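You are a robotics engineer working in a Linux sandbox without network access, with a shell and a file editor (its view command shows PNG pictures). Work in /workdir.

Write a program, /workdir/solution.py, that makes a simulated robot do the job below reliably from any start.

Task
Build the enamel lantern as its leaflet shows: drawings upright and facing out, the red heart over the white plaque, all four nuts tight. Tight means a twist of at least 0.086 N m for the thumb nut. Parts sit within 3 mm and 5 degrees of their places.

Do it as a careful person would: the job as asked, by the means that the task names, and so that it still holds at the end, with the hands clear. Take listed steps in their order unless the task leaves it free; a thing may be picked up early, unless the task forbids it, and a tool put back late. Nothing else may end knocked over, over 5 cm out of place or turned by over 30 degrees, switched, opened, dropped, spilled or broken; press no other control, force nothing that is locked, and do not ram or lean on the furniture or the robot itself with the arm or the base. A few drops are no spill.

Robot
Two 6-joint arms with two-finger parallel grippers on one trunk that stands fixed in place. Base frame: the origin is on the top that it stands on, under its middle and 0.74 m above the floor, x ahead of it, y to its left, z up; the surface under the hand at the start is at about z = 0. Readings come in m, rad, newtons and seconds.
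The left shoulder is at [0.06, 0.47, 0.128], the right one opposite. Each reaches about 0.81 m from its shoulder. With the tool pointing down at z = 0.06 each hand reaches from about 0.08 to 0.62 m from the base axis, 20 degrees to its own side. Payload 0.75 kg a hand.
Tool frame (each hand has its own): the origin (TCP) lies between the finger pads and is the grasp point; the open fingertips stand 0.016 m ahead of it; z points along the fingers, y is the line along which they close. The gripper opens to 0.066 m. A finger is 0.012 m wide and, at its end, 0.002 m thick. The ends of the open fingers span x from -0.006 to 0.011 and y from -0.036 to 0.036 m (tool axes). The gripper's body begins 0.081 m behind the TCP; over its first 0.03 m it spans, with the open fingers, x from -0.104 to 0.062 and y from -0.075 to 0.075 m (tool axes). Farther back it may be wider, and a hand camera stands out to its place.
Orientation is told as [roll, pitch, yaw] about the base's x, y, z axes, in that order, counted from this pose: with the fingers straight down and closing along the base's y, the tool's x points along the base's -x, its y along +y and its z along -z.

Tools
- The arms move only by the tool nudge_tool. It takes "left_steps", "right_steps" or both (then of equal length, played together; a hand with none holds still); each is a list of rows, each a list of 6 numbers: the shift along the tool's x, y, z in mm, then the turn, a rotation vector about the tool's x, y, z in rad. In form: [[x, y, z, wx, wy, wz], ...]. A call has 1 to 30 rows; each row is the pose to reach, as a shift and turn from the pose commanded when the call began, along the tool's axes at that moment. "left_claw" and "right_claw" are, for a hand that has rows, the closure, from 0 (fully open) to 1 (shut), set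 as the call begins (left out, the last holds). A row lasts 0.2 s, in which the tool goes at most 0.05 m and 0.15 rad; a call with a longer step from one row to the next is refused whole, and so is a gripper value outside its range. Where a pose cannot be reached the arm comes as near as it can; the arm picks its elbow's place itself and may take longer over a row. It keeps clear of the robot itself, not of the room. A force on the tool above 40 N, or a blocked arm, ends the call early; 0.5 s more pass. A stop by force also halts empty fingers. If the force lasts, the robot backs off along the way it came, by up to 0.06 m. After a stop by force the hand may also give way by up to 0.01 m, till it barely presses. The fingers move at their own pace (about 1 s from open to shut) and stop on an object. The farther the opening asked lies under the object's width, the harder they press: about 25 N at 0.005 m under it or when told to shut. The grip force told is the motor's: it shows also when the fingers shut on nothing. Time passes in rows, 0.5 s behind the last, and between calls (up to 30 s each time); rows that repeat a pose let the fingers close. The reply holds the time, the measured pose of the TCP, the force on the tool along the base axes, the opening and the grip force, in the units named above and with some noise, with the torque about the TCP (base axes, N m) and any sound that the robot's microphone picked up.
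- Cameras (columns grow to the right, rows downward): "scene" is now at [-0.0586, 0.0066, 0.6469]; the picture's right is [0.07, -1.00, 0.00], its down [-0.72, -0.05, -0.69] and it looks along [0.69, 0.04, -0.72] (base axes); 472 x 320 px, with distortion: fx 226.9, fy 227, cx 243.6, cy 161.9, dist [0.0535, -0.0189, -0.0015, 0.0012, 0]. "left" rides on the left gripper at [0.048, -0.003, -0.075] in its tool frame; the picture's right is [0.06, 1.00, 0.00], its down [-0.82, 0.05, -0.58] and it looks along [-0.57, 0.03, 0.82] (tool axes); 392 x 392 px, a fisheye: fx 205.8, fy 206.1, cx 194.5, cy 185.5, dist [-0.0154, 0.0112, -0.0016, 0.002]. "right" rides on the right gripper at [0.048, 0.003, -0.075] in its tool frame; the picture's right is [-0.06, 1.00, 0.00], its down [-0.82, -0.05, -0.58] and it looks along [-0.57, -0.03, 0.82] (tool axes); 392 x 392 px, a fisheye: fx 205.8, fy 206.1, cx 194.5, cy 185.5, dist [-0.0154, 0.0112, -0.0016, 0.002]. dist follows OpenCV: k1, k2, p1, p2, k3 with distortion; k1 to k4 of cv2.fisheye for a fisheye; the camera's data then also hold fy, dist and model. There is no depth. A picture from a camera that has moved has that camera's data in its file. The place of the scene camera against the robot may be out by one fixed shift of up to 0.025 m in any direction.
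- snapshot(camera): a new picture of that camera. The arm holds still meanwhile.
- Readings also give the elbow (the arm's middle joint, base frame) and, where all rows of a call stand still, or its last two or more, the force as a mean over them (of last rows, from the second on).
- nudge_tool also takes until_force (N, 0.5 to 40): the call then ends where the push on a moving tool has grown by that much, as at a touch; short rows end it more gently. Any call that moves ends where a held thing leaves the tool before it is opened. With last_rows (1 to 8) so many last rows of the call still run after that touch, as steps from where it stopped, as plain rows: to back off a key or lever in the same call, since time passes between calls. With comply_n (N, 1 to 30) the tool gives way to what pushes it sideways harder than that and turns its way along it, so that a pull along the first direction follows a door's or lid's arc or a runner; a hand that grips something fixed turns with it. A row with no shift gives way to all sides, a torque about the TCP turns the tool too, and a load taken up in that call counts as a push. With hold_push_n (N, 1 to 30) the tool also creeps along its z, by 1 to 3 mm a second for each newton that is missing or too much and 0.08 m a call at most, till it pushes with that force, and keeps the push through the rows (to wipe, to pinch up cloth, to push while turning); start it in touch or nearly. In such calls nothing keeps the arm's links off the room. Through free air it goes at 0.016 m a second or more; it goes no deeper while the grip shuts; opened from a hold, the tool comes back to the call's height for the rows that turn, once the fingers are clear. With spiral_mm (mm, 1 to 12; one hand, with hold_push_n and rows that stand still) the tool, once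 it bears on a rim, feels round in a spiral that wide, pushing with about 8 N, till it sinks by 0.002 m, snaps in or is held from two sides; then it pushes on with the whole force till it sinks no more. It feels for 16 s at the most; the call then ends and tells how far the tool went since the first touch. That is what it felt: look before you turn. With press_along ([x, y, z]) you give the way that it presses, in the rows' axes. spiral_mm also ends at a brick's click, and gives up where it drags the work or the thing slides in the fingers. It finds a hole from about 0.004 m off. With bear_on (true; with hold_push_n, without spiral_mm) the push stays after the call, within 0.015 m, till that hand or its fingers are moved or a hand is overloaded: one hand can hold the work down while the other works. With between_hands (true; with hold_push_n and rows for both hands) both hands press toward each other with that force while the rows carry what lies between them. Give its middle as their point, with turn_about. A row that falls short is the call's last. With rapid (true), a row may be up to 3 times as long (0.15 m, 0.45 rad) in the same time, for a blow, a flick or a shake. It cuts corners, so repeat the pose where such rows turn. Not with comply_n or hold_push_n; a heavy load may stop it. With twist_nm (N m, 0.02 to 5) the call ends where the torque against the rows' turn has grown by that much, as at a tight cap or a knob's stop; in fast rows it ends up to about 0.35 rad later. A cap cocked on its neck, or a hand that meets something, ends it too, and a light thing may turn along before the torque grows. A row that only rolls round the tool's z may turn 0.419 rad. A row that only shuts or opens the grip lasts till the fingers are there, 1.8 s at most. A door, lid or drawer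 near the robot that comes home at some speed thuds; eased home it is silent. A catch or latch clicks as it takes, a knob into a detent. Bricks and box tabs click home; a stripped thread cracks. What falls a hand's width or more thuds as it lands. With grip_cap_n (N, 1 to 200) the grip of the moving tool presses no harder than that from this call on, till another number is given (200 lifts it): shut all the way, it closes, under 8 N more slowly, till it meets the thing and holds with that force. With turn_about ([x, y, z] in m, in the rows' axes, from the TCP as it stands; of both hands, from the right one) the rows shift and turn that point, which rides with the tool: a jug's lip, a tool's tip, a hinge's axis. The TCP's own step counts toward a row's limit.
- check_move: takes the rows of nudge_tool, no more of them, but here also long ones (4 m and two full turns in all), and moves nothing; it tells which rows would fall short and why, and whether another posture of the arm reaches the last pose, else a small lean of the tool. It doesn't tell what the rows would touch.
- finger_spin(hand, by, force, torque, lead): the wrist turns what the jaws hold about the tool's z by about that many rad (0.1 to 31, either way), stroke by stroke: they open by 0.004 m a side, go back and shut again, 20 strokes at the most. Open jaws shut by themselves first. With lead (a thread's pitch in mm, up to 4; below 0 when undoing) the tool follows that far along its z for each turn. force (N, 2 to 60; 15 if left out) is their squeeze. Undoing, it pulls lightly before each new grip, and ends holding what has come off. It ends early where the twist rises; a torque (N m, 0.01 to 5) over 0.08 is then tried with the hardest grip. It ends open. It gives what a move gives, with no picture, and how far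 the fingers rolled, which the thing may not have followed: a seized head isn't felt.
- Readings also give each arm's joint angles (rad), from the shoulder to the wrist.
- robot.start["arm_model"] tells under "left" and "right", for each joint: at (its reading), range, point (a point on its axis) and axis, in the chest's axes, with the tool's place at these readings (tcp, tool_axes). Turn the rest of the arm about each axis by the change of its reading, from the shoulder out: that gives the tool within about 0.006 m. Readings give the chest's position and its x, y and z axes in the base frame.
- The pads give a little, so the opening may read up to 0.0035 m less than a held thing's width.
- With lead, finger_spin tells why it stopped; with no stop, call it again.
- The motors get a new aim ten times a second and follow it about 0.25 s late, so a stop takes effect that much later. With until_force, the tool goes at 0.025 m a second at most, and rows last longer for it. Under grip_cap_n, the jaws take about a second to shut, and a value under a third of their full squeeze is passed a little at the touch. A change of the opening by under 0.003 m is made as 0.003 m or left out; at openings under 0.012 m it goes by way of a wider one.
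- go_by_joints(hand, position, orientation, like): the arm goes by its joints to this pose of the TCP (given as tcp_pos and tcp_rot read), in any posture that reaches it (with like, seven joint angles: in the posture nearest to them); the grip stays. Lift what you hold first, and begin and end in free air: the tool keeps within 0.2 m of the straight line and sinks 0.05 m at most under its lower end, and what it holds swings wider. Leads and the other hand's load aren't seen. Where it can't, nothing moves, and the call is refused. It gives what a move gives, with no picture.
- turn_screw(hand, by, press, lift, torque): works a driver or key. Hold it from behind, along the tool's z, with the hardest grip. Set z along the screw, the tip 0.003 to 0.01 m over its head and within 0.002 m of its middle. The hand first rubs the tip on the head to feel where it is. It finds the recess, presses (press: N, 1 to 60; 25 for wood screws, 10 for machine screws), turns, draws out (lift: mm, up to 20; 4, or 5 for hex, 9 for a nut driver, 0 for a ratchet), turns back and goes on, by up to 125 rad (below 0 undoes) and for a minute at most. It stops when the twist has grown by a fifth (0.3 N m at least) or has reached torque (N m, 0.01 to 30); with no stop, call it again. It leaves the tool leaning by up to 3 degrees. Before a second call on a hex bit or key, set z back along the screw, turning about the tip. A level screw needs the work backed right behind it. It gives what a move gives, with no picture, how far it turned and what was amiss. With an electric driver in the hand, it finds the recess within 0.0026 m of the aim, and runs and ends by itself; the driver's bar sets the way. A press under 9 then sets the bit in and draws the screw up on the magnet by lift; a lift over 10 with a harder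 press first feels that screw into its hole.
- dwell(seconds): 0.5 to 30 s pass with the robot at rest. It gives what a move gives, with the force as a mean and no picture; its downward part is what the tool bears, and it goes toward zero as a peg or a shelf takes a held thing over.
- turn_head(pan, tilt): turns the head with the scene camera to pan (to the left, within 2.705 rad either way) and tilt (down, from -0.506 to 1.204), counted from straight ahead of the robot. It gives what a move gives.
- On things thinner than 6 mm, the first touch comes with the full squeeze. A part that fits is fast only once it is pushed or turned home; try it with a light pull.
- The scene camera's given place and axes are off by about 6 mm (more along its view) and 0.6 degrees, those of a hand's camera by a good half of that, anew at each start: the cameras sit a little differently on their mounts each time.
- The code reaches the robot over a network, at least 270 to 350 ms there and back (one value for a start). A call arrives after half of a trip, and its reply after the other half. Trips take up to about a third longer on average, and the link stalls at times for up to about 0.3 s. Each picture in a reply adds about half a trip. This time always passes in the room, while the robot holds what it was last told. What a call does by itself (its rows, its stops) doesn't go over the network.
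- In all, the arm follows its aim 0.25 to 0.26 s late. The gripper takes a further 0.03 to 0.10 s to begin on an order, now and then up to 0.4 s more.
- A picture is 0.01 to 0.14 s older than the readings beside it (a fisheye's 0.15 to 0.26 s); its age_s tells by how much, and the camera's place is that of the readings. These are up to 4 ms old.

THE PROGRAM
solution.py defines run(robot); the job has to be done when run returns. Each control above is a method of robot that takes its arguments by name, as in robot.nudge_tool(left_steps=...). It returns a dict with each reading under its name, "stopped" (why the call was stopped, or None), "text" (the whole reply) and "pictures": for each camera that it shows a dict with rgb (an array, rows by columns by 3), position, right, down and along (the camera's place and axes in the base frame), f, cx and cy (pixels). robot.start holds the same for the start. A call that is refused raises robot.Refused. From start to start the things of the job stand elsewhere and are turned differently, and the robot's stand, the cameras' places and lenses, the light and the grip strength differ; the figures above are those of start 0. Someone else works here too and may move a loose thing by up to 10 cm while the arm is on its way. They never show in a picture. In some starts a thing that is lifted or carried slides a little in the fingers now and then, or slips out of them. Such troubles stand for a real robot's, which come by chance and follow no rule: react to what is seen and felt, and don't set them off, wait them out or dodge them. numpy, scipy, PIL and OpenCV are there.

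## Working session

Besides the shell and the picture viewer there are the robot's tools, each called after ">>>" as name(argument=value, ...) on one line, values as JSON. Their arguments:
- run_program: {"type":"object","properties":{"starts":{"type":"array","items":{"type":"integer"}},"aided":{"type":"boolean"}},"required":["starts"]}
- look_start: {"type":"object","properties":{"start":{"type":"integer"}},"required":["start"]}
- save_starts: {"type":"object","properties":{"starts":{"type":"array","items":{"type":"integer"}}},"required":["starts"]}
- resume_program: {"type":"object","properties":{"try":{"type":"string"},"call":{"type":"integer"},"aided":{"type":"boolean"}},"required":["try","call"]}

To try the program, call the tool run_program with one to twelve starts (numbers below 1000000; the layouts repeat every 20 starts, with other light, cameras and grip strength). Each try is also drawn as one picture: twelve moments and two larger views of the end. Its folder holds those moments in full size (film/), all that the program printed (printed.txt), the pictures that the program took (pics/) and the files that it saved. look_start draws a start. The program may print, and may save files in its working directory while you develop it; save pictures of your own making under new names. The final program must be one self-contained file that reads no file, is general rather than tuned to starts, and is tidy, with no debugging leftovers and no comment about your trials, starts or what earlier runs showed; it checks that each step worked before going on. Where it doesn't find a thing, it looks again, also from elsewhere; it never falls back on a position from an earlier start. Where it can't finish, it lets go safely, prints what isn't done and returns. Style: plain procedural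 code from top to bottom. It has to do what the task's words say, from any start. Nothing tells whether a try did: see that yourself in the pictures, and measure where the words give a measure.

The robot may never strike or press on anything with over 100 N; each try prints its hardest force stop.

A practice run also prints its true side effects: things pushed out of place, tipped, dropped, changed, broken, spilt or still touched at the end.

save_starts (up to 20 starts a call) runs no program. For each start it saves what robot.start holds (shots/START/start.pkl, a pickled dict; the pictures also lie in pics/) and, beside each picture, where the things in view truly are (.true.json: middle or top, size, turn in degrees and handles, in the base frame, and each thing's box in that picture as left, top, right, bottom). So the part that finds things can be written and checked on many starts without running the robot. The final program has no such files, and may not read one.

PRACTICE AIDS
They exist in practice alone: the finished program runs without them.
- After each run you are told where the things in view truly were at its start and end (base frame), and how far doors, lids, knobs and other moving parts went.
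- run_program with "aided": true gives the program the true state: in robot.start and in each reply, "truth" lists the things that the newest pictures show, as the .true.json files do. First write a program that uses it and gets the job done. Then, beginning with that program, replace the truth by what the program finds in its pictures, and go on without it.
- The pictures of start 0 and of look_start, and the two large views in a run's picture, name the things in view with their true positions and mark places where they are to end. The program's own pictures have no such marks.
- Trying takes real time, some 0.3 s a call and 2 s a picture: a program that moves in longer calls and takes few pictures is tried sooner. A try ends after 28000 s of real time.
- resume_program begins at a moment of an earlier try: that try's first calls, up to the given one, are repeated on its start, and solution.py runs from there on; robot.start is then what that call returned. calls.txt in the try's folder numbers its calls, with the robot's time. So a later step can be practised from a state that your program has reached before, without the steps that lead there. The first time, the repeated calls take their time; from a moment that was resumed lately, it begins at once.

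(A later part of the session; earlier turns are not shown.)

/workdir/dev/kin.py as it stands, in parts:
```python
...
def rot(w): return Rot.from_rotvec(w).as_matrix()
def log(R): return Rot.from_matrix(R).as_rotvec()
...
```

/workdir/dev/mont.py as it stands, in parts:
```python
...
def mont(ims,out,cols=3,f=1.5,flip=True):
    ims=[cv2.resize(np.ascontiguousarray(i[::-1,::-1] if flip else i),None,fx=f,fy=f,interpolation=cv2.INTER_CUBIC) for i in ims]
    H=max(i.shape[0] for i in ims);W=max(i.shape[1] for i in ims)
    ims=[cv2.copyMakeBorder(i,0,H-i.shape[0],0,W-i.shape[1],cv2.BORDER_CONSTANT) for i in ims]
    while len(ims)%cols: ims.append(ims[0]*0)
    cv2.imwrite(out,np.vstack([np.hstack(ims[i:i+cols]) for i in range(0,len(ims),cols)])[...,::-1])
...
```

View /workdir/tmp/a.png

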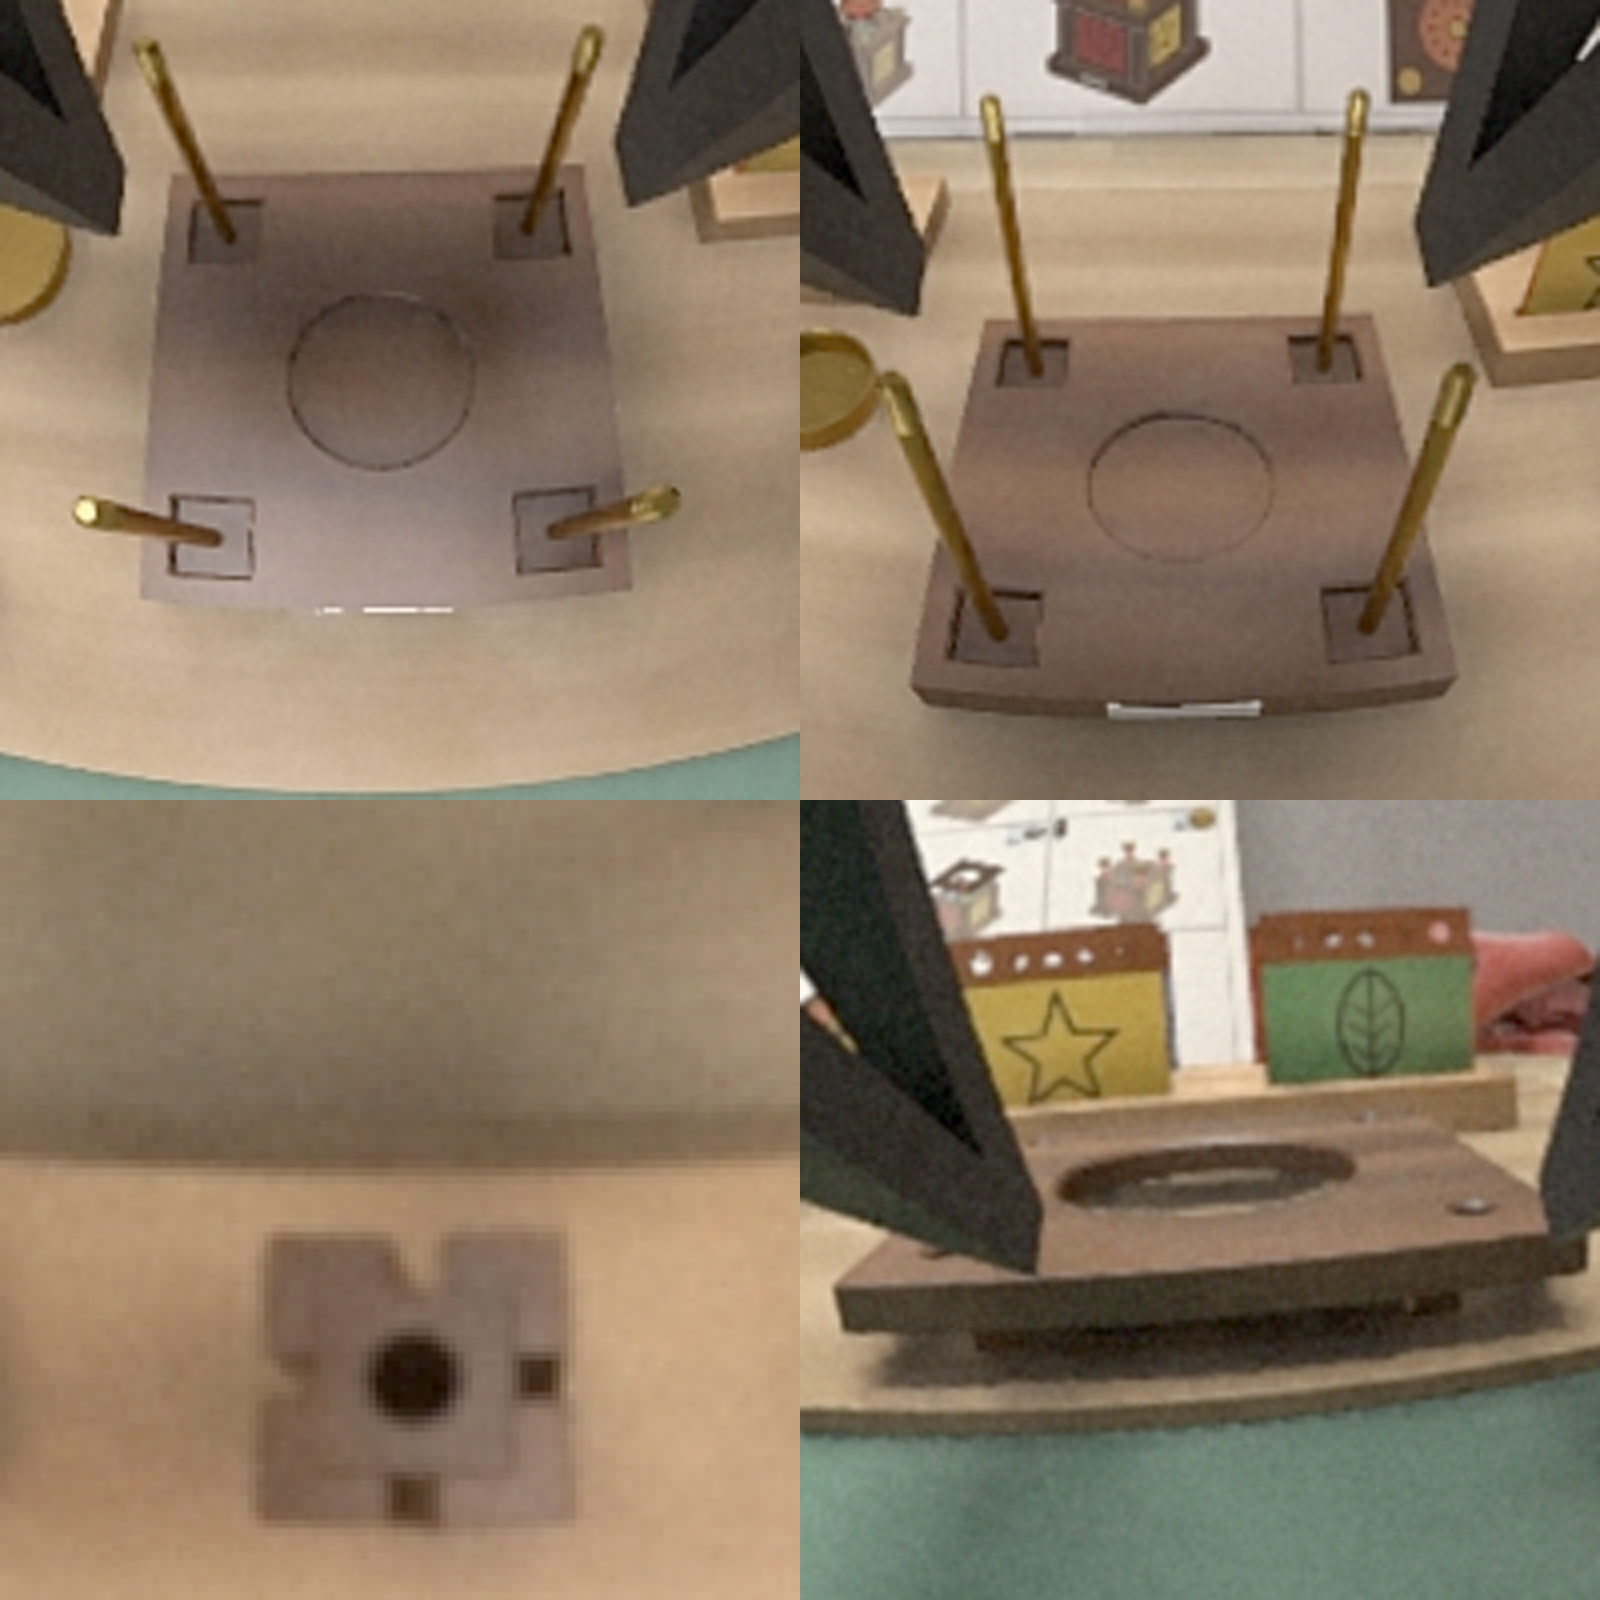

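```bash
cd /workdir; cat > dev/vis0.py <<'EOF'
import numpy as np, cv2, pickle
from kin import *
def T(R=np.eye(3),p=(0,0,0)):
    M=np.eye(4); M[:3,:3]=R; M[:3,3]=p; return M
def inv(M): return T(M[:3,:3].T,-M[:3,:3].T@M[:3,3])
def ap(M,P): return P@M[:3,:3].T+M[:3,3]
def Rz(a): return rot([0,0,a])
def campose(pic):
    u,_,v=np.linalg.svd(np.array([pic['right'],pic['down'],pic['along']]).T); return T(u@v,pic['position'])
def proj(pic,Pc):
    x,y,z=Pc[...,0],Pc[...,1],Pc[...,2]; k=pic['dist']
    if pic['model']=='fisheye':
        r=np.hypot(x,y)+1e-12; t=np.arctan2(r,z); t2=t*t
        s=t*(1+t2*(k[0]+t2*(k[1]+t2*(k[2]+t2*k[3]))))/r
        a,b=x*s,y*s
    else:
        x,y=x/z,y/z; r2=x*x+y*y; s=1+r2*(k[0]+r2*(k[1]+r2*k[4]))
        a=x*s+2*k[2]*x*y+k[3]*(r2+2*x*x); b=y*s+k[2]*(r2+2*y*y)+2*k[3]*x*y
    return np.stack([pic['f']*a+pic['cx'],pic['fy']*b+pic['cy']],-1)
def rays(pic,uv):
    uv=np.asarray(uv,float).reshape(-1,1,2); K=np.array([[pic['f'],0,pic['cx']],[0,pic['fy'],pic['cy']],[0,0,1]])
    if pic['model']=='fisheye':
        a=(uv[:,0]-K[:2,2])/[K[0,0],K[1,1]]; d=np.linalg.norm(a,axis=1)+1e-12; t=d.copy(); k=pic['dist']
        for i in range(6):
            t2=t*t; t=d/(1+t2*(k[0]+t2*(k[1]+t2*(k[2]+t2*k[3]))))
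        return np.c_[a/d[:,None]*np.sin(t)[:,None],np.cos(t)]
    a=cv2.undistortPoints(uv,K,np.array(pic['dist']))[:,0]; a=np.c_[a,np.ones(len(a))]
    return a/np.linalg.norm(a,axis=1)[:,None]
def seg(a,b,step=0.004,trim=0.0015):
    a=np.array(a,float);b=np.array(b,float);L=np.linalg.norm(b-a);t=(b-a)/L
    return a+t*np.linspace(trim,L-trim,max(2,int(round(step if step>1 else L/step))))[:,None],t
def hits(solids,c,P):
    """solids: list of (kind, M, half)"""
    out=np.zeros(len(P),bool)
    for kind,M,h in solids:
        Mi=inv(M); o=ap(Mi,c); d=ap(Mi,P)-o; h=np.array(h)-0.0003
        d=np.where(abs(d)<1e-9,1e-9,d)
        a=(-h-o)/d; b=(h-o)/d; lo=np.minimum(a,b); hi=np.maximum(a,b)
        if kind=='cyl':
            A=d[:,0]**2+d[:,1]**2; B=o[0]*d[:,0]+o[1]*d[:,1]; C=o[0]**2+o[1]**2-h[0]**2; D=B*B-A*C
            s=np.sqrt(np.maximum(D,0)); lo[:,0]=np.where(D>0,(-B-s)/A,9); hi[:,0]=(-B+s)/A
        out|=np.maximum(lo.max(1),0)<np.minimum(hi.min(1),1)
    return out
def profiles(img,uv,n,L,w=1):
    s=np.arange(-L-1,L+1.01,0.5); t=np.stack([-n[:,1],n[:,0]],1); acc=0
    for k in range(-w,w+1):
        q=(uv[:,None]+s[None,:,None]*n[:,None]+k*t[:,None]).astype(np.float32)
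        acc=acc+cv2.remap(img,q[...,0],q[...,1],cv2.INTER_LINEAR,borderMode=cv2.BORDER_REPLICATE)
    acc/=2*w+1
    return s[1:-1],acc[:,2:]-acc[:,:-2],acc[:,1:-1]
def prep(rgb): return cv2.GaussianBlur(rgb.astype(np.float32),(0,0),0.6)
def peaks(img,uv,n,L,K=3):
    s,g,c=profiles(img,uv,n,L); m=np.linalg.norm(g,axis=2)
    a,b,d=m[:,:-2],m[:,1:-1],m[:,2:]; ok=(b>=a)&(b>d)
    off=s[1:-1]+0.25*(a-d)/np.minimum(a-2*b+d,-1e-6)
    st=np.where(ok,b,0); i=np.argsort(-st,1)[:,:K]; r=np.arange(len(uv))[:,None]
    return off[r,i],st[r,i],np.sign(g.sum(2)[:,1:-1][r,i])
def fingermask(rgb):
    g=cv2.GaussianBlur(rgb.astype(np.float32),(0,0),1.2); mx=g.max(2); mn=g.min(2)
    m=((mx<75)&(mx-mn<16)).astype(np.uint8); m=cv2.morphologyEx(m,cv2.MORPH_OPEN,np.ones((5,5)))
    n,l,st,_=cv2.connectedComponentsWithStats(m); m=np.isin(l,[i for i in range(1,n) if st[i,4]>1500]).astype(np.uint8)
    return cv2.dilate(m,np.ones((7,7)))>0
def draw(pic,uv,f=3,col=(0,255,0),im=None):
    if im is None: im=cv2.resize((255*(pic['rgb']/255.)**0.75).astype(np.uint8),None,fx=f,fy=f,interpolation=cv2.INTER_CUBIC)
    for u in uv:
        if np.all(abs(u)<2000): cv2.circle(im,(int(((u[0]+.5)*f-.5)*16),int(((u[1]+.5)*f-.5)*16)),12,col,-1,cv2.LINE_AA,4)
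    return im
EOF
cat > dev/geo1.py <<'EOF'
import sys; sys.path.insert(0,'/workdir/dev')
from vis0 import *; from mont import *
np.set_printoptions(precision=2,suppress=True,linewidth=200)
names=['hw','top','rs','rr','rtop','fw','fz','fh','fr','fhr']
G=dict(hw=.058,top=.020,rs=.0415,rr=.002,rtop=.1085,fw=.055,fz=.023,fh=.0415,fr=.026,fhr=.003)
def model(G,c):
    """samples in the base's frame (z as table)"""
    P=[];Tn=[];sol=[]
    def add(a,b,n): p,t=seg(a,b,n); P.append(p); Tn.append(np.tile(t,(len(p),1)))
    def circ(o,r,n):
        a=np.arange(n)*2*np.pi/n; P.append(np.c_[r*np.cos(a),r*np.sin(a),0*a]+o); Tn.append(np.c_[-np.sin(a),np.cos(a),0*a])
    def box(o,w,z0,z1,n=25):
        sol.append(('box',T(p=[o[0],o[1],(z0+z1)/2]),[w,w,(z1-z0)/2]))
        C=np.array([[1,1],[1,-1],[-1,-1],[-1,1]])*w+o
        for i in range(4):
            for z in (z0,z1): add([*C[i],z],[*C[i-1],z],n)
            add([*C[i],z0],[*C[i],z1],3)
    box(np.zeros(2),G['hw'],.006,G['top'])
    for sx in(1,-1):
        for sy in(1,-1):
            o=np.array([sx,sy])*G['rs']; v=c[:2]-o; d=np.linalg.norm(v); v/=d; u=np.array([-v[1],v[0]])
            for k in(1,-1): q=o+k*u*G['rr']; add([*q,.022],[*q,.105],22)
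            sol.append(('cyl',T(p=[*o,.06]),[G['rr'],G['rr'],.047]))
    o=np.array([-.05,-.185]); box(o,G['fw'],.015,G['fz']); circ([*o,G['fz']],G['fr'],30)
    for sx in(1,-1):
        for sy in(1,-1): circ([*(o+np.array([sx,sy])*G['fh']),G['fz']],G['fhr'],8)
    return np.vstack(P),np.vstack(Tn),sol
def setup(pic,C,P,Tn,sol,mask):
    Pc=ap(inv(C),P); uv=proj(pic,Pc); d=proj(pic,Pc+1e-5*Tn@C[:3,:3])-uv; d/=np.linalg.norm(d,axis=1)[:,None]; n=np.c_[-d[:,1],d[:,0]]
    ok=(uv>4).all(1)&(uv<387).all(1)&~hits(sol,C[:3,3],P); i=np.clip(uv.round().astype(int),0,391); ok&=~mask[i[:,1],i[:,0]]
    g=np.stack([((proj(pic,Pc+1e-6*C[k,:3])-uv)*n).sum(1)/1e-6 for k in range(3)],1)
    return uv,n,g,ok
def fit(pic,C,G,coarse=True):
    img=prep(pic['rgb']); mask=fingermask(pic['rgb']); C=C.copy()
    if coarse:
        P,Tn,sol=model(G,C[:3,3]); ok=~hits(sol,C[:3,3],P); P=P[ok];Tn=Tn[ok]
        b=cv2.GaussianBlur(img,(0,0),1.5); gx=cv2.Sobel(b,-1,1,0)/8; gy=cv2.Sobel(b,-1,0,1)/8; gx[mask]=0; gy[mask]=0
        best=(-1,)
        for dz in(-.012,0,.012):
          for yaw in np.radians(np.arange(-8,8.1,2)):
            R=Rz(yaw)@C[:3,:3]; piv=P[:100].mean(0); C1=T(R,piv+Rz(yaw)@(C[:3,3]-piv)+[0,0,dz])
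            uv,n,g,ok=setup(pic,C1,P,Tn,[],mask&False); uv=uv[ok];n=n[ok]
            S=np.array([(a,c) for a in range(-30,31,2) for c in range(-30,31,2)]); q=np.clip((uv[None]+S[:,None]).round().astype(int),0,391)
            s=np.minimum(np.linalg.norm(gx[q[...,1],q[...,0]]*n[:,:1]+gy[q[...,1],q[...,0]]*n[:,1:],axis=2),12).sum(1)
            k=s.argmax()
            if s[k]>best[0]:
                m=uv.mean(0); r=rays(pic,[m,m+S[k]]); best=(s[k],C1@T(rot(np.cross(r[1],r[0]))))
        C=best[1]
    for L in (6,5,4,3,2,2) if coarse else (2,2):
        P,Tn,sol=model(G,C[:3,3]); uv,n,g,ok=setup(pic,C,P,Tn,sol,mask); uv,n,g,Q=uv[ok],n[ok],g[ok],P[ok]
        off,st,pol=peaks(img,uv,n,L); J=-np.c_[g,np.cross(Q-C[:3,3],g)]; x=np.zeros(6); r=np.arange(len(uv))
        for it in range(6):
            e=off-(J@x)[:,None]; sc=max(L/4*(0.8**it),0.35); w=np.minimum(st/15,1)**2/(1+(e/sc)**2)**2; k=w.argmax(1); w=w[r,k]; o=off[r,k]
            x=np.linalg.solve(J.T@(J*w[:,None])+np.diag([1e4]*3+[1e2]*3),J.T@(w*o))
        C=T(rot(x[3:])@C[:3,:3],C[:3,3]+x[:3])
    e=o-J@x
    return C,dict(J=J,w=w,e=e,ok=ok,n=n,uv=uv,g=g,pol=pol[r,k])
if __name__=='__main__':
    D=[]
    for s in [1,4,9]:
        L=pickle.load(open(f'runs/005_start{s}/log.pkl','rb'))
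        c=[t for t in (L[0][3]['truth']['things'] if isinstance(L[0][3]['truth'],dict) else L[0][3]['truth']) if t['name']=='lantern base'][0]['centre']; B=T(p=[c[0],c[1],0])
        for l in L:
            if l[0]=='go': r=l[3]
            elif l[2]!='finger':
                pic=l[3]['pictures'][l[1]]; C0=inv(B)@campose(pic); C,f=fit(pic,C0,G)
                D.append(dict(s=s,h=l[1],pic=pic,C0=C0,C=C,f=f,r=r,B=B,tag=l[2]))
    for it in range(4):
        H=0;b=0
        for d in D:
            d['C'],f=fit(d['pic'],d['C'],G,False); d['f']=f; P,_,_=model(G,d['C'][:3,3])
            A=np.stack([(((model({**G,k:G[k]+1e-6},d['C'][:3,3])[0]-P)[f['ok']]/1e-6)*f['g']).sum(1) for k in names]+[f['pol']*1000],1)
            J=f['J'];w=f['w'][:,None]; A=A-J@np.linalg.solve(J.T@(J*w),J.T@(A*w)); H=H+A.T@(A*w); b=b+A.T@(f['w']*f['e'])
        pr=np.array([1e14 if k in('hw',) else 1e4 for k in names]+[1e4]); x=np.linalg.solve(H+np.diag(pr),b)
        for k,v in zip(names,x): G[k]+=v
        print({k:round(v*1000,2) for k,v in G.items()},x[-1]*1000)
    pickle.dump((D,G),open('tmp/geo1.pkl','wb'))
    for d in D:
        f=d['f']; print(d['s'],d['h'],d['tag'],(d['C'][:3,3]-d['C0'][:3,3])*1000,np.degrees(log(d['C'][:3,:3]@d['C0'][:3,:3].T)),len(f['e']),round(np.mean(abs(f['e'])<0.6),2),round(np.median(abs(f['e'])),2))
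    mont([draw(d['pic'],d['f']['uv'],2) for d in D[1:34:6]],'tmp/a.png',cols=3,f=0.8)
EOF
time python3 dev/geo1.py
```

```text
{'hw': np.float64(58.0), 'top': np.float64(20.47), 'rs': np.float64(41.44), 'rr': np.float64(2.0), 'rtop': np.float64(108.5), 'fw': np.float64(54.95), 'fz': np.float64(22.66), 'fh': np.float64(41.31), 'fr': np.float64(25.96), 'fhr': np.float64(2.97)} 0.022825817638819728
{'hw': np.float64(58.0), 'top': np.float64(20.91), 'rs': np.float64(41.38), 'rr': np.float64(2.0), 'rtop': np.float64(108.5), 'fw': np.float64(54.91), 'fz': np.float64(22.39), 'fh': np.float64(41.17), 'fr': np.float64(25.92), 'fhr': np.float64(2.96)} 0.02218176771381874
{'hw': np.float64(58.0), 'top': np.float64(21.32), 'rs': np.float64(41.33), 'rr': np.float64(2.0), 'rtop': np.float64(108.5), 'fw': np.float64(54.89), 'fz': np.float64(22.19), 'fh': np.float64(41.08), 'fr': np.float64(25.89), 'fhr': np.float64(2.95)} 0.023097761876084894
{'hw': np.float64(58.0), 'top': np.float64(21.71), 'rs': np.float64(41.29), 'rr': np.float64(2.0), 'rtop': np.float64(108.5), 'fw': np.float64(54.88), 'fz': np.float64(22.05), 'fh': np.float64(41.03), 'fr': np.float64(25.86), 'fhr': np.float64(2.95)} 0.02394736393780952
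1 left base [ -1.03  -3.72 -12.14] [ 1.76 -3.32  1.01] 392 0.71 0.26
1 left base [  0.83   0.95 -15.89] [ 0.46 -3.79 -0.43] 305 0.61 0.4
1 left base [ 0.22 -2.64  1.98] [ 2.46 -3.55 -0.62] 190 0.71 0.26
1 left base [ -0.28  -3.1  -11.39] [ 2.5  -3.11 -0.39] 195 0.88 0.12
1 left base [-0.   -6.46  1.3 ] [ 2.17 -3.82 -0.42] 326 0.63 0.36
1 left base [-0.65 -5.24 -9.29] [ 1.23 -3.42 -0.33] 496 0.73 0.24
1 left base [-0.97 -3.69 -9.13] [ 1.04 -2.49 -0.17] 335 0.72 0.26
1 left base [-2.15 -8.   -5.38] [ 2.36 -3.57  1.85] 307 0.58 0.45
1 left base [ 3.   -3.55 -1.97] [ 0.44 -4.23 -1.  ] 346 0.63 0.42
1 left base [ -0.78  -2.14 -15.51] [ 2.32 -3.56  0.31] 249 0.76 0.26
1 left base [ -0.79   2.05 -13.54] [-0.55 -3.85 -1.58] 511 0.45 0.69
1 left base [ 2.4   3.38 -1.66] [-0.38 -1.95 -0.97] 447 0.48 0.63
1 left small [ 3.09 -4.49 -4.76] [ 2.11 -3.44 -1.25] 343 0.57 0.39
1 left small [  2.02   1.25 -15.55] [ 0.1  -3.83 -1.06] 395 0.62 0.37
1 left small [-0.42  4.17 -3.13] [-0.7  -2.55 -0.88] 425 0.5 0.59
1 left small [ 1.63 -4.28 -1.61] [ 2.06 -3.8  -1.03] 374 0.55 0.52
1 left small [-1.03  7.49 -5.76] [-1.55 -3.01 -1.06] 454 0.47 0.69
1 right base [-3.93 -2.22  8.45] [-0.47  0.05  2.29] 473 0.63 0.38
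1 right base [-3.46 -4.1   4.79] [0.16 0.17 2.11] 452 0.8 0.23
1 right base [-5.16  0.51  3.39] [-0.04  0.01  2.01] 369 0.74 0.29
1 right base [-3.6   4.8   1.68] [-0.56  0.36  2.19] 479 0.79 0.21
1 right base [ 0.84 -6.61  4.43] [0.56 0.43 2.14] 322 0.8 0.21
1 right base [ 3.1  -5.44  2.06] [1.   0.24 1.84] 303 0.86 0.19
1 right base [3.59 3.61 7.79] [-0.94  0.17  1.53] 461 0.55 0.51
1 right base [-3.81  0.88  8.26] [-1.25  0.01  1.4 ] 459 0.53 0.54
1 right base [-4.98 -4.66  3.37] [-0.8   0.36  2.07] 456 0.78 0.31
1 right base [-0.34 -6.91  6.08] [-0.01  0.09  2.81] 284 0.67 0.34
1 right base [-3.2  -2.05  5.68] [0.15 1.   2.15] 414 0.75 0.25
1 right base [-3.32 -3.99  4.64] [0.13 0.32 2.12] 455 0.81 0.25
1 right small [-3.21 -4.28  4.61] [0.19 0.23 2.12] 452 0.8 0.25
1 right small [-2.95 -5.46 13.77] [1.65 0.   2.21] 454 0.53 0.51
1 right small [-2.66 -4.19  4.75] [0.18 0.42 2.1 ] 468 0.84 0.27
1 right small [-0.56 -0.77  8.5 ] [-0.84  1.19  1.83] 460 0.6 0.45
1 right small [-2.98 -4.26  4.65] [0.15 0.33 2.11] 453 0.81 0.21
4 left base [-3.15  7.39  8.52] [ 0.43  3.12 -1.06] 473 0.86 0.22
4 left base [-0.42 -3.45 11.56] [ 2.64  4.11 -0.56] 408 0.56 0.53
4 left base [-1.28 -1.25  5.76] [ 0.35  3.58 -0.09] 260 0.89 0.19
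4 left base [ 5.57 -4.33  3.01] [ 0.21  3.97 -0.39] 277 0.86 0.2
4 left base [ 0.73  1.38 11.18] [ 3.42  3.07 -1.07] 334 0.57 0.45
4 left base [ 2.09  3.93 12.77] [2.53 2.23 0.22] 510 0.6 0.43
4 left base [9.83 4.96 4.34] [ 1.05  1.85 -0.57] 323 0.51 0.57
4 left base [-0.99 -3.58 11.83] [ 2.75  3.93 -0.54] 423 0.61 0.42
4 left base [-4.74  6.82  2.01] [1.02 3.39 1.07] 407 0.76 0.3
4 left base [-2.05  5.01  6.67] [ 0.69  3.78 -0.18] 325 0.76 0.23
4 left base [ 3.97 -7.04 22.3 ] [4.37 4.78 0.86] 444 0.55 0.5
4 left base [-2.94  6.37  5.89] [0.69 3.65 0.44] 493 0.75 0.28
4 left small [-4.37  6.6   5.59] [0.67 3.42 0.54] 491 0.77 0.28
4 left small [ 4.11 -4.92 17.51] [3.38 5.38 0.36] 496 0.54 0.53
4 left small [ 5.69 -6.81 19.13] [3.77 5.84 0.35] 496 0.57 0.53
4 left small [ 4.01 -5.51 18.64] [3.6  5.31 0.45] 489 0.55 0.53
4 left small [-3.95  6.32  5.58] [0.74 3.43 0.53] 495 0.75 0.28
4 right base [ 7.08 -5.27 -1.45] [-1.47  0.09  1.98] 469 0.84 0.22
4 right base [ 7.49 -5.56 -1.72] [-1.48  0.19  2.12] 454 0.82 0.21
4 right base [ 1.03 -6.04  4.44] [-1.57 -0.03  3.15] 380 0.63 0.4
4 right base [ 0.01 -3.12 -4.19] [-2.01  0.07  2.04] 474 0.8 0.26
4 right base [ 8.87 -1.5  -0.63] [-1.55  0.05  1.91] 315 0.74 0.29
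4 right base [ 8.77  0.39 -2.06] [-0.93  0.39  1.81] 276 0.87 0.19
4 right base [ 4.78  4.11 -1.42] [-1.76  0.51  1.8 ] 469 0.74 0.25
4 right base [ 7.22 -5.7  -1.03] [-1.42  0.1   2.09] 449 0.78 0.27
4 right base [ 5.71 -6.92 -4.03] [-1.41 -1.57  1.35] 439 0.63 0.42
4 right base [ 6.28 -0.74 -0.56] [-2.82 -0.38  1.84] 291 0.63 0.43
4 right base [ 7.59 -5.05  1.08] [-1.51  0.74  1.74] 410 0.74 0.29
4 right base [ 8.34 -5.66 -0.97] [-1.37  0.46  2.12] 453 0.79 0.26
4 right small [ 7.7  -5.3  -1.45] [-1.5   0.26  2.05] 447 0.82 0.24
4 right small [ 8.64 -5.64 -1.26] [-1.43  0.56  2.09] 456 0.79 0.27
4 right small [ 7.99 -5.66 -1.3 ] [-1.46  0.35  2.1 ] 463 0.8 0.25
4 right small [ 7.39 -5.54 -1.3 ] [-1.47  0.14  2.07] 453 0.77 0.26
4 right small [ 8.2  -5.58 -1.17] [-1.41  0.37  2.06] 455 0.82 0.25
9 left base [-7.03 -5.55  2.51] [-4.26  0.21  0.91] 499 0.76 0.27
9 left base [-0.22 -4.05 11.52] [-5.18  2.81  3.02] 465 0.43 0.78
9 left base [-7.34 -5.77  2.72] [-3.8  -0.08  0.83] 276 0.82 0.2
9 left base [-7.37 -2.18  8.6 ] [-4.99  0.95  0.7 ] 304 0.61 0.39
9 left base [-5.74  2.37 -2.41] [-7.29  0.97  1.82] 353 0.48 0.67
9 left base [-8.96 -6.56 -3.1 ] [-4.77  0.35  0.86] 458 0.81 0.25
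9 left base [-9.7  -6.08 -0.87] [-4.54  0.63  0.85] 368 0.85 0.23
9 left base [-0.73 -4.04 12.67] [-4.9   2.5   2.76] 466 0.45 0.68
9 left base [  1.06 -13.38  10.6 ] [-3.72  4.63  1.74] 467 0.39 0.82
9 left base [-2.95  2.67 13.84] [-6.31  3.22 -1.21] 356 0.46 0.67
9 left base [-7.02 -6.8   4.39] [-4.28  0.08  1.39] 438 0.77 0.26
9 left base [-1.4  -1.51 11.46] [-5.36  2.6   1.77] 466 0.4 0.84
9 left small [ 4.05 -6.06 17.09] [-3.74  4.36  2.44] 465 0.42 0.73
9 left small [-0.6  -3.61 12.08] [-5.18  2.63  2.8 ] 466 0.45 0.73
9 left small [-6.52 -5.66  6.48] [-4.9   0.45  1.49] 494 0.6 0.43
9 left small [-7.32 -9.63 15.24] [-4.02  0.12  2.08] 487 0.59 0.43
9 left small [-6.94 -6.4   6.33] [-4.75  0.3   1.48] 487 0.58 0.47
9 right base [-0.99  0.71 -3.98] [0.01 0.36 1.15] 471 0.83 0.19
9 right base [-0.51  0.7  -3.7 ] [0.04 0.52 1.19] 434 0.79 0.21
9 right base [ 0.92  2.79 -5.83] [-0.45  0.45  1.08] 368 0.71 0.24
9 right base [ 2.14  0.63 -4.91] [-0.18  0.43  1.06] 490 0.8 0.23
9 right base [-1.11 -1.   -3.57] [0.12 0.68 1.14] 320 0.77 0.24
9 right base [-1.98 -3.48 -6.  ] [0.62 0.38 0.91] 276 0.87 0.18
9 right base [-0.22 -0.02 -0.79] [-1.21  0.3   1.04] 450 0.48 0.65
9 right base [-0.57  0.55 -3.6 ] [0.02 0.49 1.17] 432 0.74 0.25
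9 right base [ 1.52  0.36 -2.77] [-0.3   0.64  1.12] 426 0.76 0.28
9 right base [-0.02  1.62 -2.88] [0.2  0.38 1.27] 288 0.75 0.27
9 right base [-0.92 -0.84 -4.21] [-0.11  0.73  1.07] 412 0.74 0.31
9 right base [-0.59  0.58 -3.81] [0.01 0.54 1.17] 430 0.76 0.24
9 right small [-0.73  0.83 -3.53] [0.02 0.46 1.15] 423 0.72 0.28
9 right small [-0.9   0.68 -3.57] [-0.02  0.55  1.18] 426 0.76 0.23
9 right small [-0.31  0.55 -3.68] [0.01 0.57 1.18] 442 0.79 0.23
9 right small [-0.64  0.8  -3.78] [-0.02  0.5   1.16] 430 0.75 0.25
9 right small [-0.49  0.57 -3.8 ] [0.01 0.57 1.19] 426 0.78 0.26
real	1m38.985s
user	1m32.787s
sys	0m4.462s
```

```bash
cd /workdir; cat > dev/geo2.py <<'EOF'
import sys; sys.path.insert(0,'/workdir/dev')
from vis0 import *; from mont import *
np.set_printoptions(precision=2,suppress=True,linewidth=200)
rng=np.random.default_rng(0)
DARK=np.array([.3,.7,0]); BRASS=np.array([-.3,-.2,1.1])
names=['top','rs','rr','fw','fz','fh','fr','fhr','fx','fy','fb']
G=dict(hw=.058,top=.020,rs=.0415,rr=.002,fw=.055,fz=.023,fh=.0415,fr=.026,fhr=.003,fx=-.05,fy=-.185,fb=.015)
def model(G,c):
    P=[];Tn=[];O=[];W=[];sol=[]
    def add(a,b,n,o,w):
        p,t=seg(a,b,n); P.append(p); Tn.append(np.tile(t,(len(p),1))); O.append(np.tile(o,(len(p),1))); W.append(np.tile(w,(len(p),1)))
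    def hole(o,r,n,z0):
        a=np.arange(n)*2*np.pi/n; u=np.c_[np.cos(a),np.sin(a),0*a]; near=((c-o-r*u)*u).sum(1)>0
        P.append(r*u+o); Tn.append(np.c_[-np.sin(a),np.cos(a),0*a]); O.append(-u); W.append(np.where(near[:,None],DARK*(1 if r>.01 else 0),-DARK))
    def box(o,w,z0,z1,n=25):
        sol.append(('box',T(p=[o[0],o[1],(z0+z1)/2]),[w,w,(z1-z0)/2]))
        C=np.array([[1,1],[1,-1],[-1,-1],[-1,1]])*w+o
        for i in range(4):
            m=(C[i]+C[i-1])/2; nn=np.r_[(m-o)/w,0]; d=(c-np.r_[m,z1])@nn/np.linalg.norm(c-np.r_[m,z1])
            add([*C[i],z1],[*C[i-1],z1],n,nn,DARK if d<0.02 else -DARK*(d>.3))
            add([*C[i],z0],[*C[i-1],z0],n,nn,DARK*(d>.2))
    box(np.zeros(2),G['hw'],.006,G['top'])
    for sx in(1,-1):
        for sy in(1,-1):
            o=np.array([sx,sy])*G['rs']; v=c[:2]-o; d=np.linalg.norm(v); v/=d; u=np.array([-v[1],v[0]])
            for k in(1,-1): q=o+k*u*G['rr']; add([*q,.022],[*q,.105],22,np.r_[k*u,0],BRASS)
            sol.append(('cyl',T(p=[*o,.06]),[G['rr'],G['rr'],.047]))
    o=np.array([G['fx'],G['fy']]); box(o,G['fw'],G['fb'],G['fz']); hole(np.r_[o,G['fz']],G['fr'],30,0)
    for sx in(1,-1):
        for sy in(1,-1): hole(np.r_[o+np.array([sx,sy])*G['fh'],G['fz']],G['fhr'],8,0)
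    return np.vstack(P),np.vstack(Tn),np.vstack(O),np.vstack(W),sol
def setup(pic,C,P,Tn,O,W,sol,mask):
    Pc=ap(inv(C),P); uv=proj(pic,Pc); d=proj(pic,Pc+1e-5*Tn@C[:3,:3])-uv; d/=np.linalg.norm(d,axis=1)[:,None]; n=np.c_[-d[:,1],d[:,0]]
    ok=(uv>4).all(1)&(uv<387).all(1)&~hits(sol,C[:3,3],P)&(abs(W).sum(1)>0); i=np.clip(uv.round().astype(int),0,391); ok&=~mask[i[:,1],i[:,0]]
    g=np.stack([((proj(pic,Pc+1e-6*C[k,:3])-uv)*n).sum(1)/1e-6 for k in range(3)],1)
    s=np.sign((g*O).sum(1))[:,None]
    return uv,n*s,g*s,ok
def peaks(img,uv,n,W,L,K=3):
    s,g,c=profiles(img,uv,n,L); m=(g*W[:,None]).sum(2)
    a,b,d=m[:,:-2],m[:,1:-1],m[:,2:]; ok=(b>=a)&(b>d)&(b>0)
    off=s[1:-1]+0.25*(a-d)/np.minimum(a-2*b+d,-1e-6)
    st=np.where(ok,b/(c[:,1:-1].mean(2)+30),0); i=np.argsort(-st,1)[:,:K]; r=np.arange(len(uv))[:,None]
    st=st[r,i]; return np.where(st>0,off[r,i],99),st**2/(st**2+0.05**2)
def solve(J,off,st,sig,M=600):
    J=J*sig; d=len(sig); X=np.vstack([np.zeros(d),rng.normal(size=(M,d))]); I=np.eye(d)
    def sc(X,s): return st/(1+((off-(X@J.T)[...,None])/s)**2)
    for s,keep in ((2.5,40),(2,40),(1.5,30),(1.2,20),(.9,10),(.7,10),(.5,5),(.5,3),(.4,1),(.4,1)) if M else ((.6,1),(.5,1),(.4,1),(.4,1),(.4,1)):
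        k=sc(X,s); i=np.argsort(-(k.max(2).sum(1)-(X*X).sum(1)))[:keep]; k=k[i]; j=k.argmax(2); r=np.arange(len(off))
        o=off[r,j]; w=k.max(2)**2/np.maximum(st[r,j],1e-6)/s**2
        X=np.linalg.solve((J.T*w[:,None])@J+I,((w*o)@J)[...,None])[...,0]
    return X[0]*sig,w[0],o[0]-J@X[0]
def fit(pic,C,G,coarse=True):
    img=prep(pic['rgb']); mask=fingermask(pic['rgb']); C=C.copy()
    if coarse:
        P,Tn,O,W,sol=model(G,C[:3,3]); ok=~hits(sol,C[:3,3],P); P=P[ok];Tn=Tn[ok];O=O[ok];W=W[ok]
        b=np.log(cv2.GaussianBlur(img,(0,0),1.5)+30); gx=cv2.Sobel(b,-1,1,0)/8; gy=cv2.Sobel(b,-1,0,1)/8; gx[mask]=0; gy[mask]=0
        best=(-1,)
        for yaw in np.radians(np.arange(-4,4.1,2)):
            R=Rz(yaw)@C[:3,:3]; piv=P[:100].mean(0); C1=T(R,piv+Rz(yaw)@(C[:3,3]-piv))
            uv,n,g,ok=setup(pic,C1,P,Tn,O,W,[],mask&False); uv=uv[ok];n=n[ok]
            S=np.array([(a,c) for a in range(-30,31,2) for c in range(-30,31,2)]); q=np.clip((uv[None]+S[:,None]).round().astype(int),0,391)
            s=np.clip(((gx[q[...,1],q[...,0]]*n[:,:1]+gy[q[...,1],q[...,0]]*n[:,1:])*W[ok]).sum(2),-.05,.05).sum(1)
            k=s.argmax()
            if s[k]>best[0]:
                m=uv.mean(0); r=rays(pic,[m,m+S[k]]); best=(s[k],C1@T(rot(np.cross(r[1],r[0]))))
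        C=best[1]
    for L,M,k in ((10,600,1),(5,300,.5),(2,0,1)) if coarse else ((2,0,1),):
        P,Tn,O,W,sol=model(G,C[:3,3]); uv,n,g,ok=setup(pic,C,P,Tn,O,W,sol,mask); uv,n,g,Q=uv[ok],n[ok],g[ok],P[ok]
        o=np.array([0,0,.05]); off,st=peaks(img,uv,n,W[ok],L); J=-np.c_[g,np.cross(Q-o,g)]
        x,w,e=solve(J,off,st,k*np.array([.002,.002,.006,.04,.04,.02]),M)
        C=T(p=o+x[:3])@T(rot(x[3:]))@T(p=-o)@C
    return C,dict(J=J,w=w,e=e,ok=ok,n=n,uv=uv,g=g,W=W[ok])
if __name__=='__main__':
    D,_=pickle.load(open('tmp/geo1.pkl','rb'))
    for d in D: d['C'],d['f']=fit(d['pic'],d['C0'],G)
    for it in range(8):
        H=0;b=0
        for d in D:
            d['C'],f=fit(d['pic'],d['C'],G,False); d['f']=f; P=model(G,d['C'][:3,3])[0]
            if np.mean(abs(f['e'])<0.6)<0.6: continue
            A=np.stack([(((model({**G,k:G[k]+1e-6},d['C'][:3,3])[0]-P)[f['ok']]/1e-6)*f['g']).sum(1) for k in names]+[np.sign(f['W'][:,1]*(f['W'][:,2]==0))*1000],1)
            J=f['J'];w=f['w'][:,None]; A=A-J@np.linalg.solve(J.T@(J*w),J.T@(A*w)); H=H+A.T@(A*w); b=b+A.T@(f['w']*f['e'])
        x=np.linalg.solve(H+1e4*np.eye(len(H)),b)
        for k,v in zip(names,x): G[k]+=v
    print({k:round(float(v*1000),2) for k,v in G.items()},x[-1]*1000)
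    pickle.dump((D,G),open('tmp/geo2.pkl','wb'))
    for d in D:
        f=d['f']
        if d['s']==4 or np.mean(abs(f['e'])<0.6)<0.7: print(d['s'],d['h'],d['tag'],(d['C'][:3,3]-d['C0'][:3,3])*1000,np.degrees(log(d['C'][:3,:3]@d['C0'][:3,:3].T)),len(f['e']),round(np.mean(abs(f['e'])<0.6),2),round(np.median(abs(f['e'])),2))
EOF
time python3 dev/geo2.py
```

```text
{'hw': 58.0, 'top': 19.59, 'rs': 40.97, 'rr': 2.11, 'fw': 54.83, 'fz': 18.32, 'fh': 40.9, 'fr': 26.07, 'fhr': 2.75, 'fx': -49.95, 'fy': -184.7, 'fb': 11.55} 0.04130752184393517
1 left base [ 3.03 -4.02 -5.52] [ 2.3  -3.61 -1.42] 305 0.56 0.46
1 left base [ 0.38 -7.19 -3.89] [ 2.11 -3.75 -0.35] 260 0.66 0.27
1 left base [ 4.24 -4.84 -2.78] [ 1.16 -4.18 -1.31] 307 0.62 0.35
1 left base [ 0.13 -2.54 -1.25] [ 2.39 -3.45  0.33] 246 0.68 0.27
1 left base [ 3.23 -4.65 -5.38] [ 2.05 -3.62 -1.09] 358 0.58 0.41
1 left small [ 2.64 -4.91 -6.09] [ 1.93 -3.75 -0.99] 332 0.57 0.4
1 left small [ 3.04 -4.47 -5.86] [ 1.92 -3.7  -1.08] 335 0.57 0.44
1 left small [ 2.66 -4.2  -6.55] [ 1.85 -3.74 -1.04] 345 0.56 0.37
1 left small [ 2.94 -4.62 -5.68] [ 2.05 -3.61 -1.18] 306 0.6 0.35
4 left base [-1.49  6.9   5.65] [ 0.64  3.37 -1.21] 442 0.84 0.2
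4 left base [-2.21  5.65  5.66] [ 0.53  3.57 -0.27] 392 0.83 0.19
4 left base [-0.3  -0.62  4.17] [ 0.18  3.85 -0.06] 257 0.89 0.16
4 left base [ 5.32 -2.06  2.14] [-0.38  3.87 -0.32] 273 0.88 0.16
4 left base [-0.6  11.81  3.99] [ 0.45  2.86 -0.24] 333 0.86 0.19
4 left base [  2.55   8.33 -16.46] [-1.64  3.09 -0.32] 428 0.51 0.58
4 left base [12.58 10.79 -0.89] [-0.58  2.82 -0.14] 309 0.84 0.15
4 left base [-2.36  5.8   5.63] [ 0.62  3.54 -0.28] 392 0.83 0.17
4 left base [-3.55  5.83 -0.53] [1.51 3.5  1.  ] 390 0.86 0.18
4 left base [-2.43  4.04  3.76] [ 1.08  3.62 -0.28] 264 0.82 0.18
4 left base [-1.67  7.25  2.07] [0.84 3.2  0.74] 375 0.82 0.21
4 left base [-3.59  6.55  2.45] [0.8  3.32 0.3 ] 414 0.84 0.17
4 left small [-3.52  6.58  2.64] [0.86 3.44 0.32] 413 0.87 0.17
4 left small [-3.04  6.1   3.15] [0.97 3.5  0.39] 417 0.84 0.17
4 left small [-3.59  6.3   2.99] [0.92 3.45 0.36] 417 0.83 0.17
4 left small [-2.7   6.13  3.05] [0.92 3.53 0.45] 406 0.84 0.18
4 left small [-3.49  6.45  2.45] [0.88 3.38 0.35] 418 0.85 0.18
4 right base [ 7.9  -5.84 -4.25] [-1.24  0.18  1.85] 443 0.82 0.21
4 right base [ 7.78 -6.   -4.66] [-1.25  0.13  1.99] 429 0.86 0.19
4 right base [ 3.48 -6.95 -5.09] [-1.33  0.02  2.02] 333 0.84 0.18
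4 right base [-0.44 -5.06 -5.52] [-1.49 -0.07  2.03] 421 0.82 0.21
4 right base [10.09 -2.04 -3.49] [-1.27  0.39  1.93] 304 0.86 0.17
4 right base [ 8.66  2.   -3.41] [-1.32  0.36  1.87] 272 0.85 0.16
4 right base [ 4.26  3.91 -4.3 ] [-1.52  0.44  1.98] 399 0.8 0.17
4 right base [ 7.86 -6.01 -3.96] [-1.21  0.17  1.98] 427 0.85 0.22
4 right base [ 9.34 -6.47 -2.29] [-1.72 -0.35  1.48] 394 0.83 0.15
4 right base [ 7.68 -5.41 -6.83] [-1.12 -0.19  2.22] 283 0.79 0.2
4 right base [ 7.87 -5.61 -1.82] [-1.27  0.65  1.6 ] 385 0.79 0.22
4 right base [ 7.87 -5.83 -4.02] [-1.2   0.19  1.97] 428 0.85 0.2
4 right small [ 7.89 -5.77 -4.36] [-1.25  0.2   1.97] 422 0.87 0.16
4 right small [ 7.99 -5.92 -4.3 ] [-1.23  0.24  1.96] 431 0.81 0.2
4 right small [ 8.01 -5.89 -4.28] [-1.27  0.22  1.96] 437 0.84 0.18
4 right small [ 8.19 -5.92 -4.34] [-1.25  0.22  1.97] 428 0.83 0.17
4 right small [ 7.95 -5.84 -4.17] [-1.21  0.18  1.93] 430 0.84 0.18
real	0m43.649s
user	0m55.215s
sys	0m1.214s
```

```bash
cd /workdir; python3 -c "
import sys; sys.path.insert(0,'dev')
from geo2 import *
D,G=pickle.load(open('tmp/geo2.pkl','rb'))
ims=[]
for i in (1,8,39,17+8):
    d=D[i]; f=d['f']; im=draw(d['pic'],f['uv'][abs(f['e'])<.6],3); im=draw(d['pic'],f['uv'][abs(f['e'])>=.6],3,(255,0,0),im); ims.append(im[:700,:900] if i!=39 else im[200:900,200:1100])
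mont(ims,'tmp/a.png',cols=2,f=1)
"
```

```text
(no output)
```

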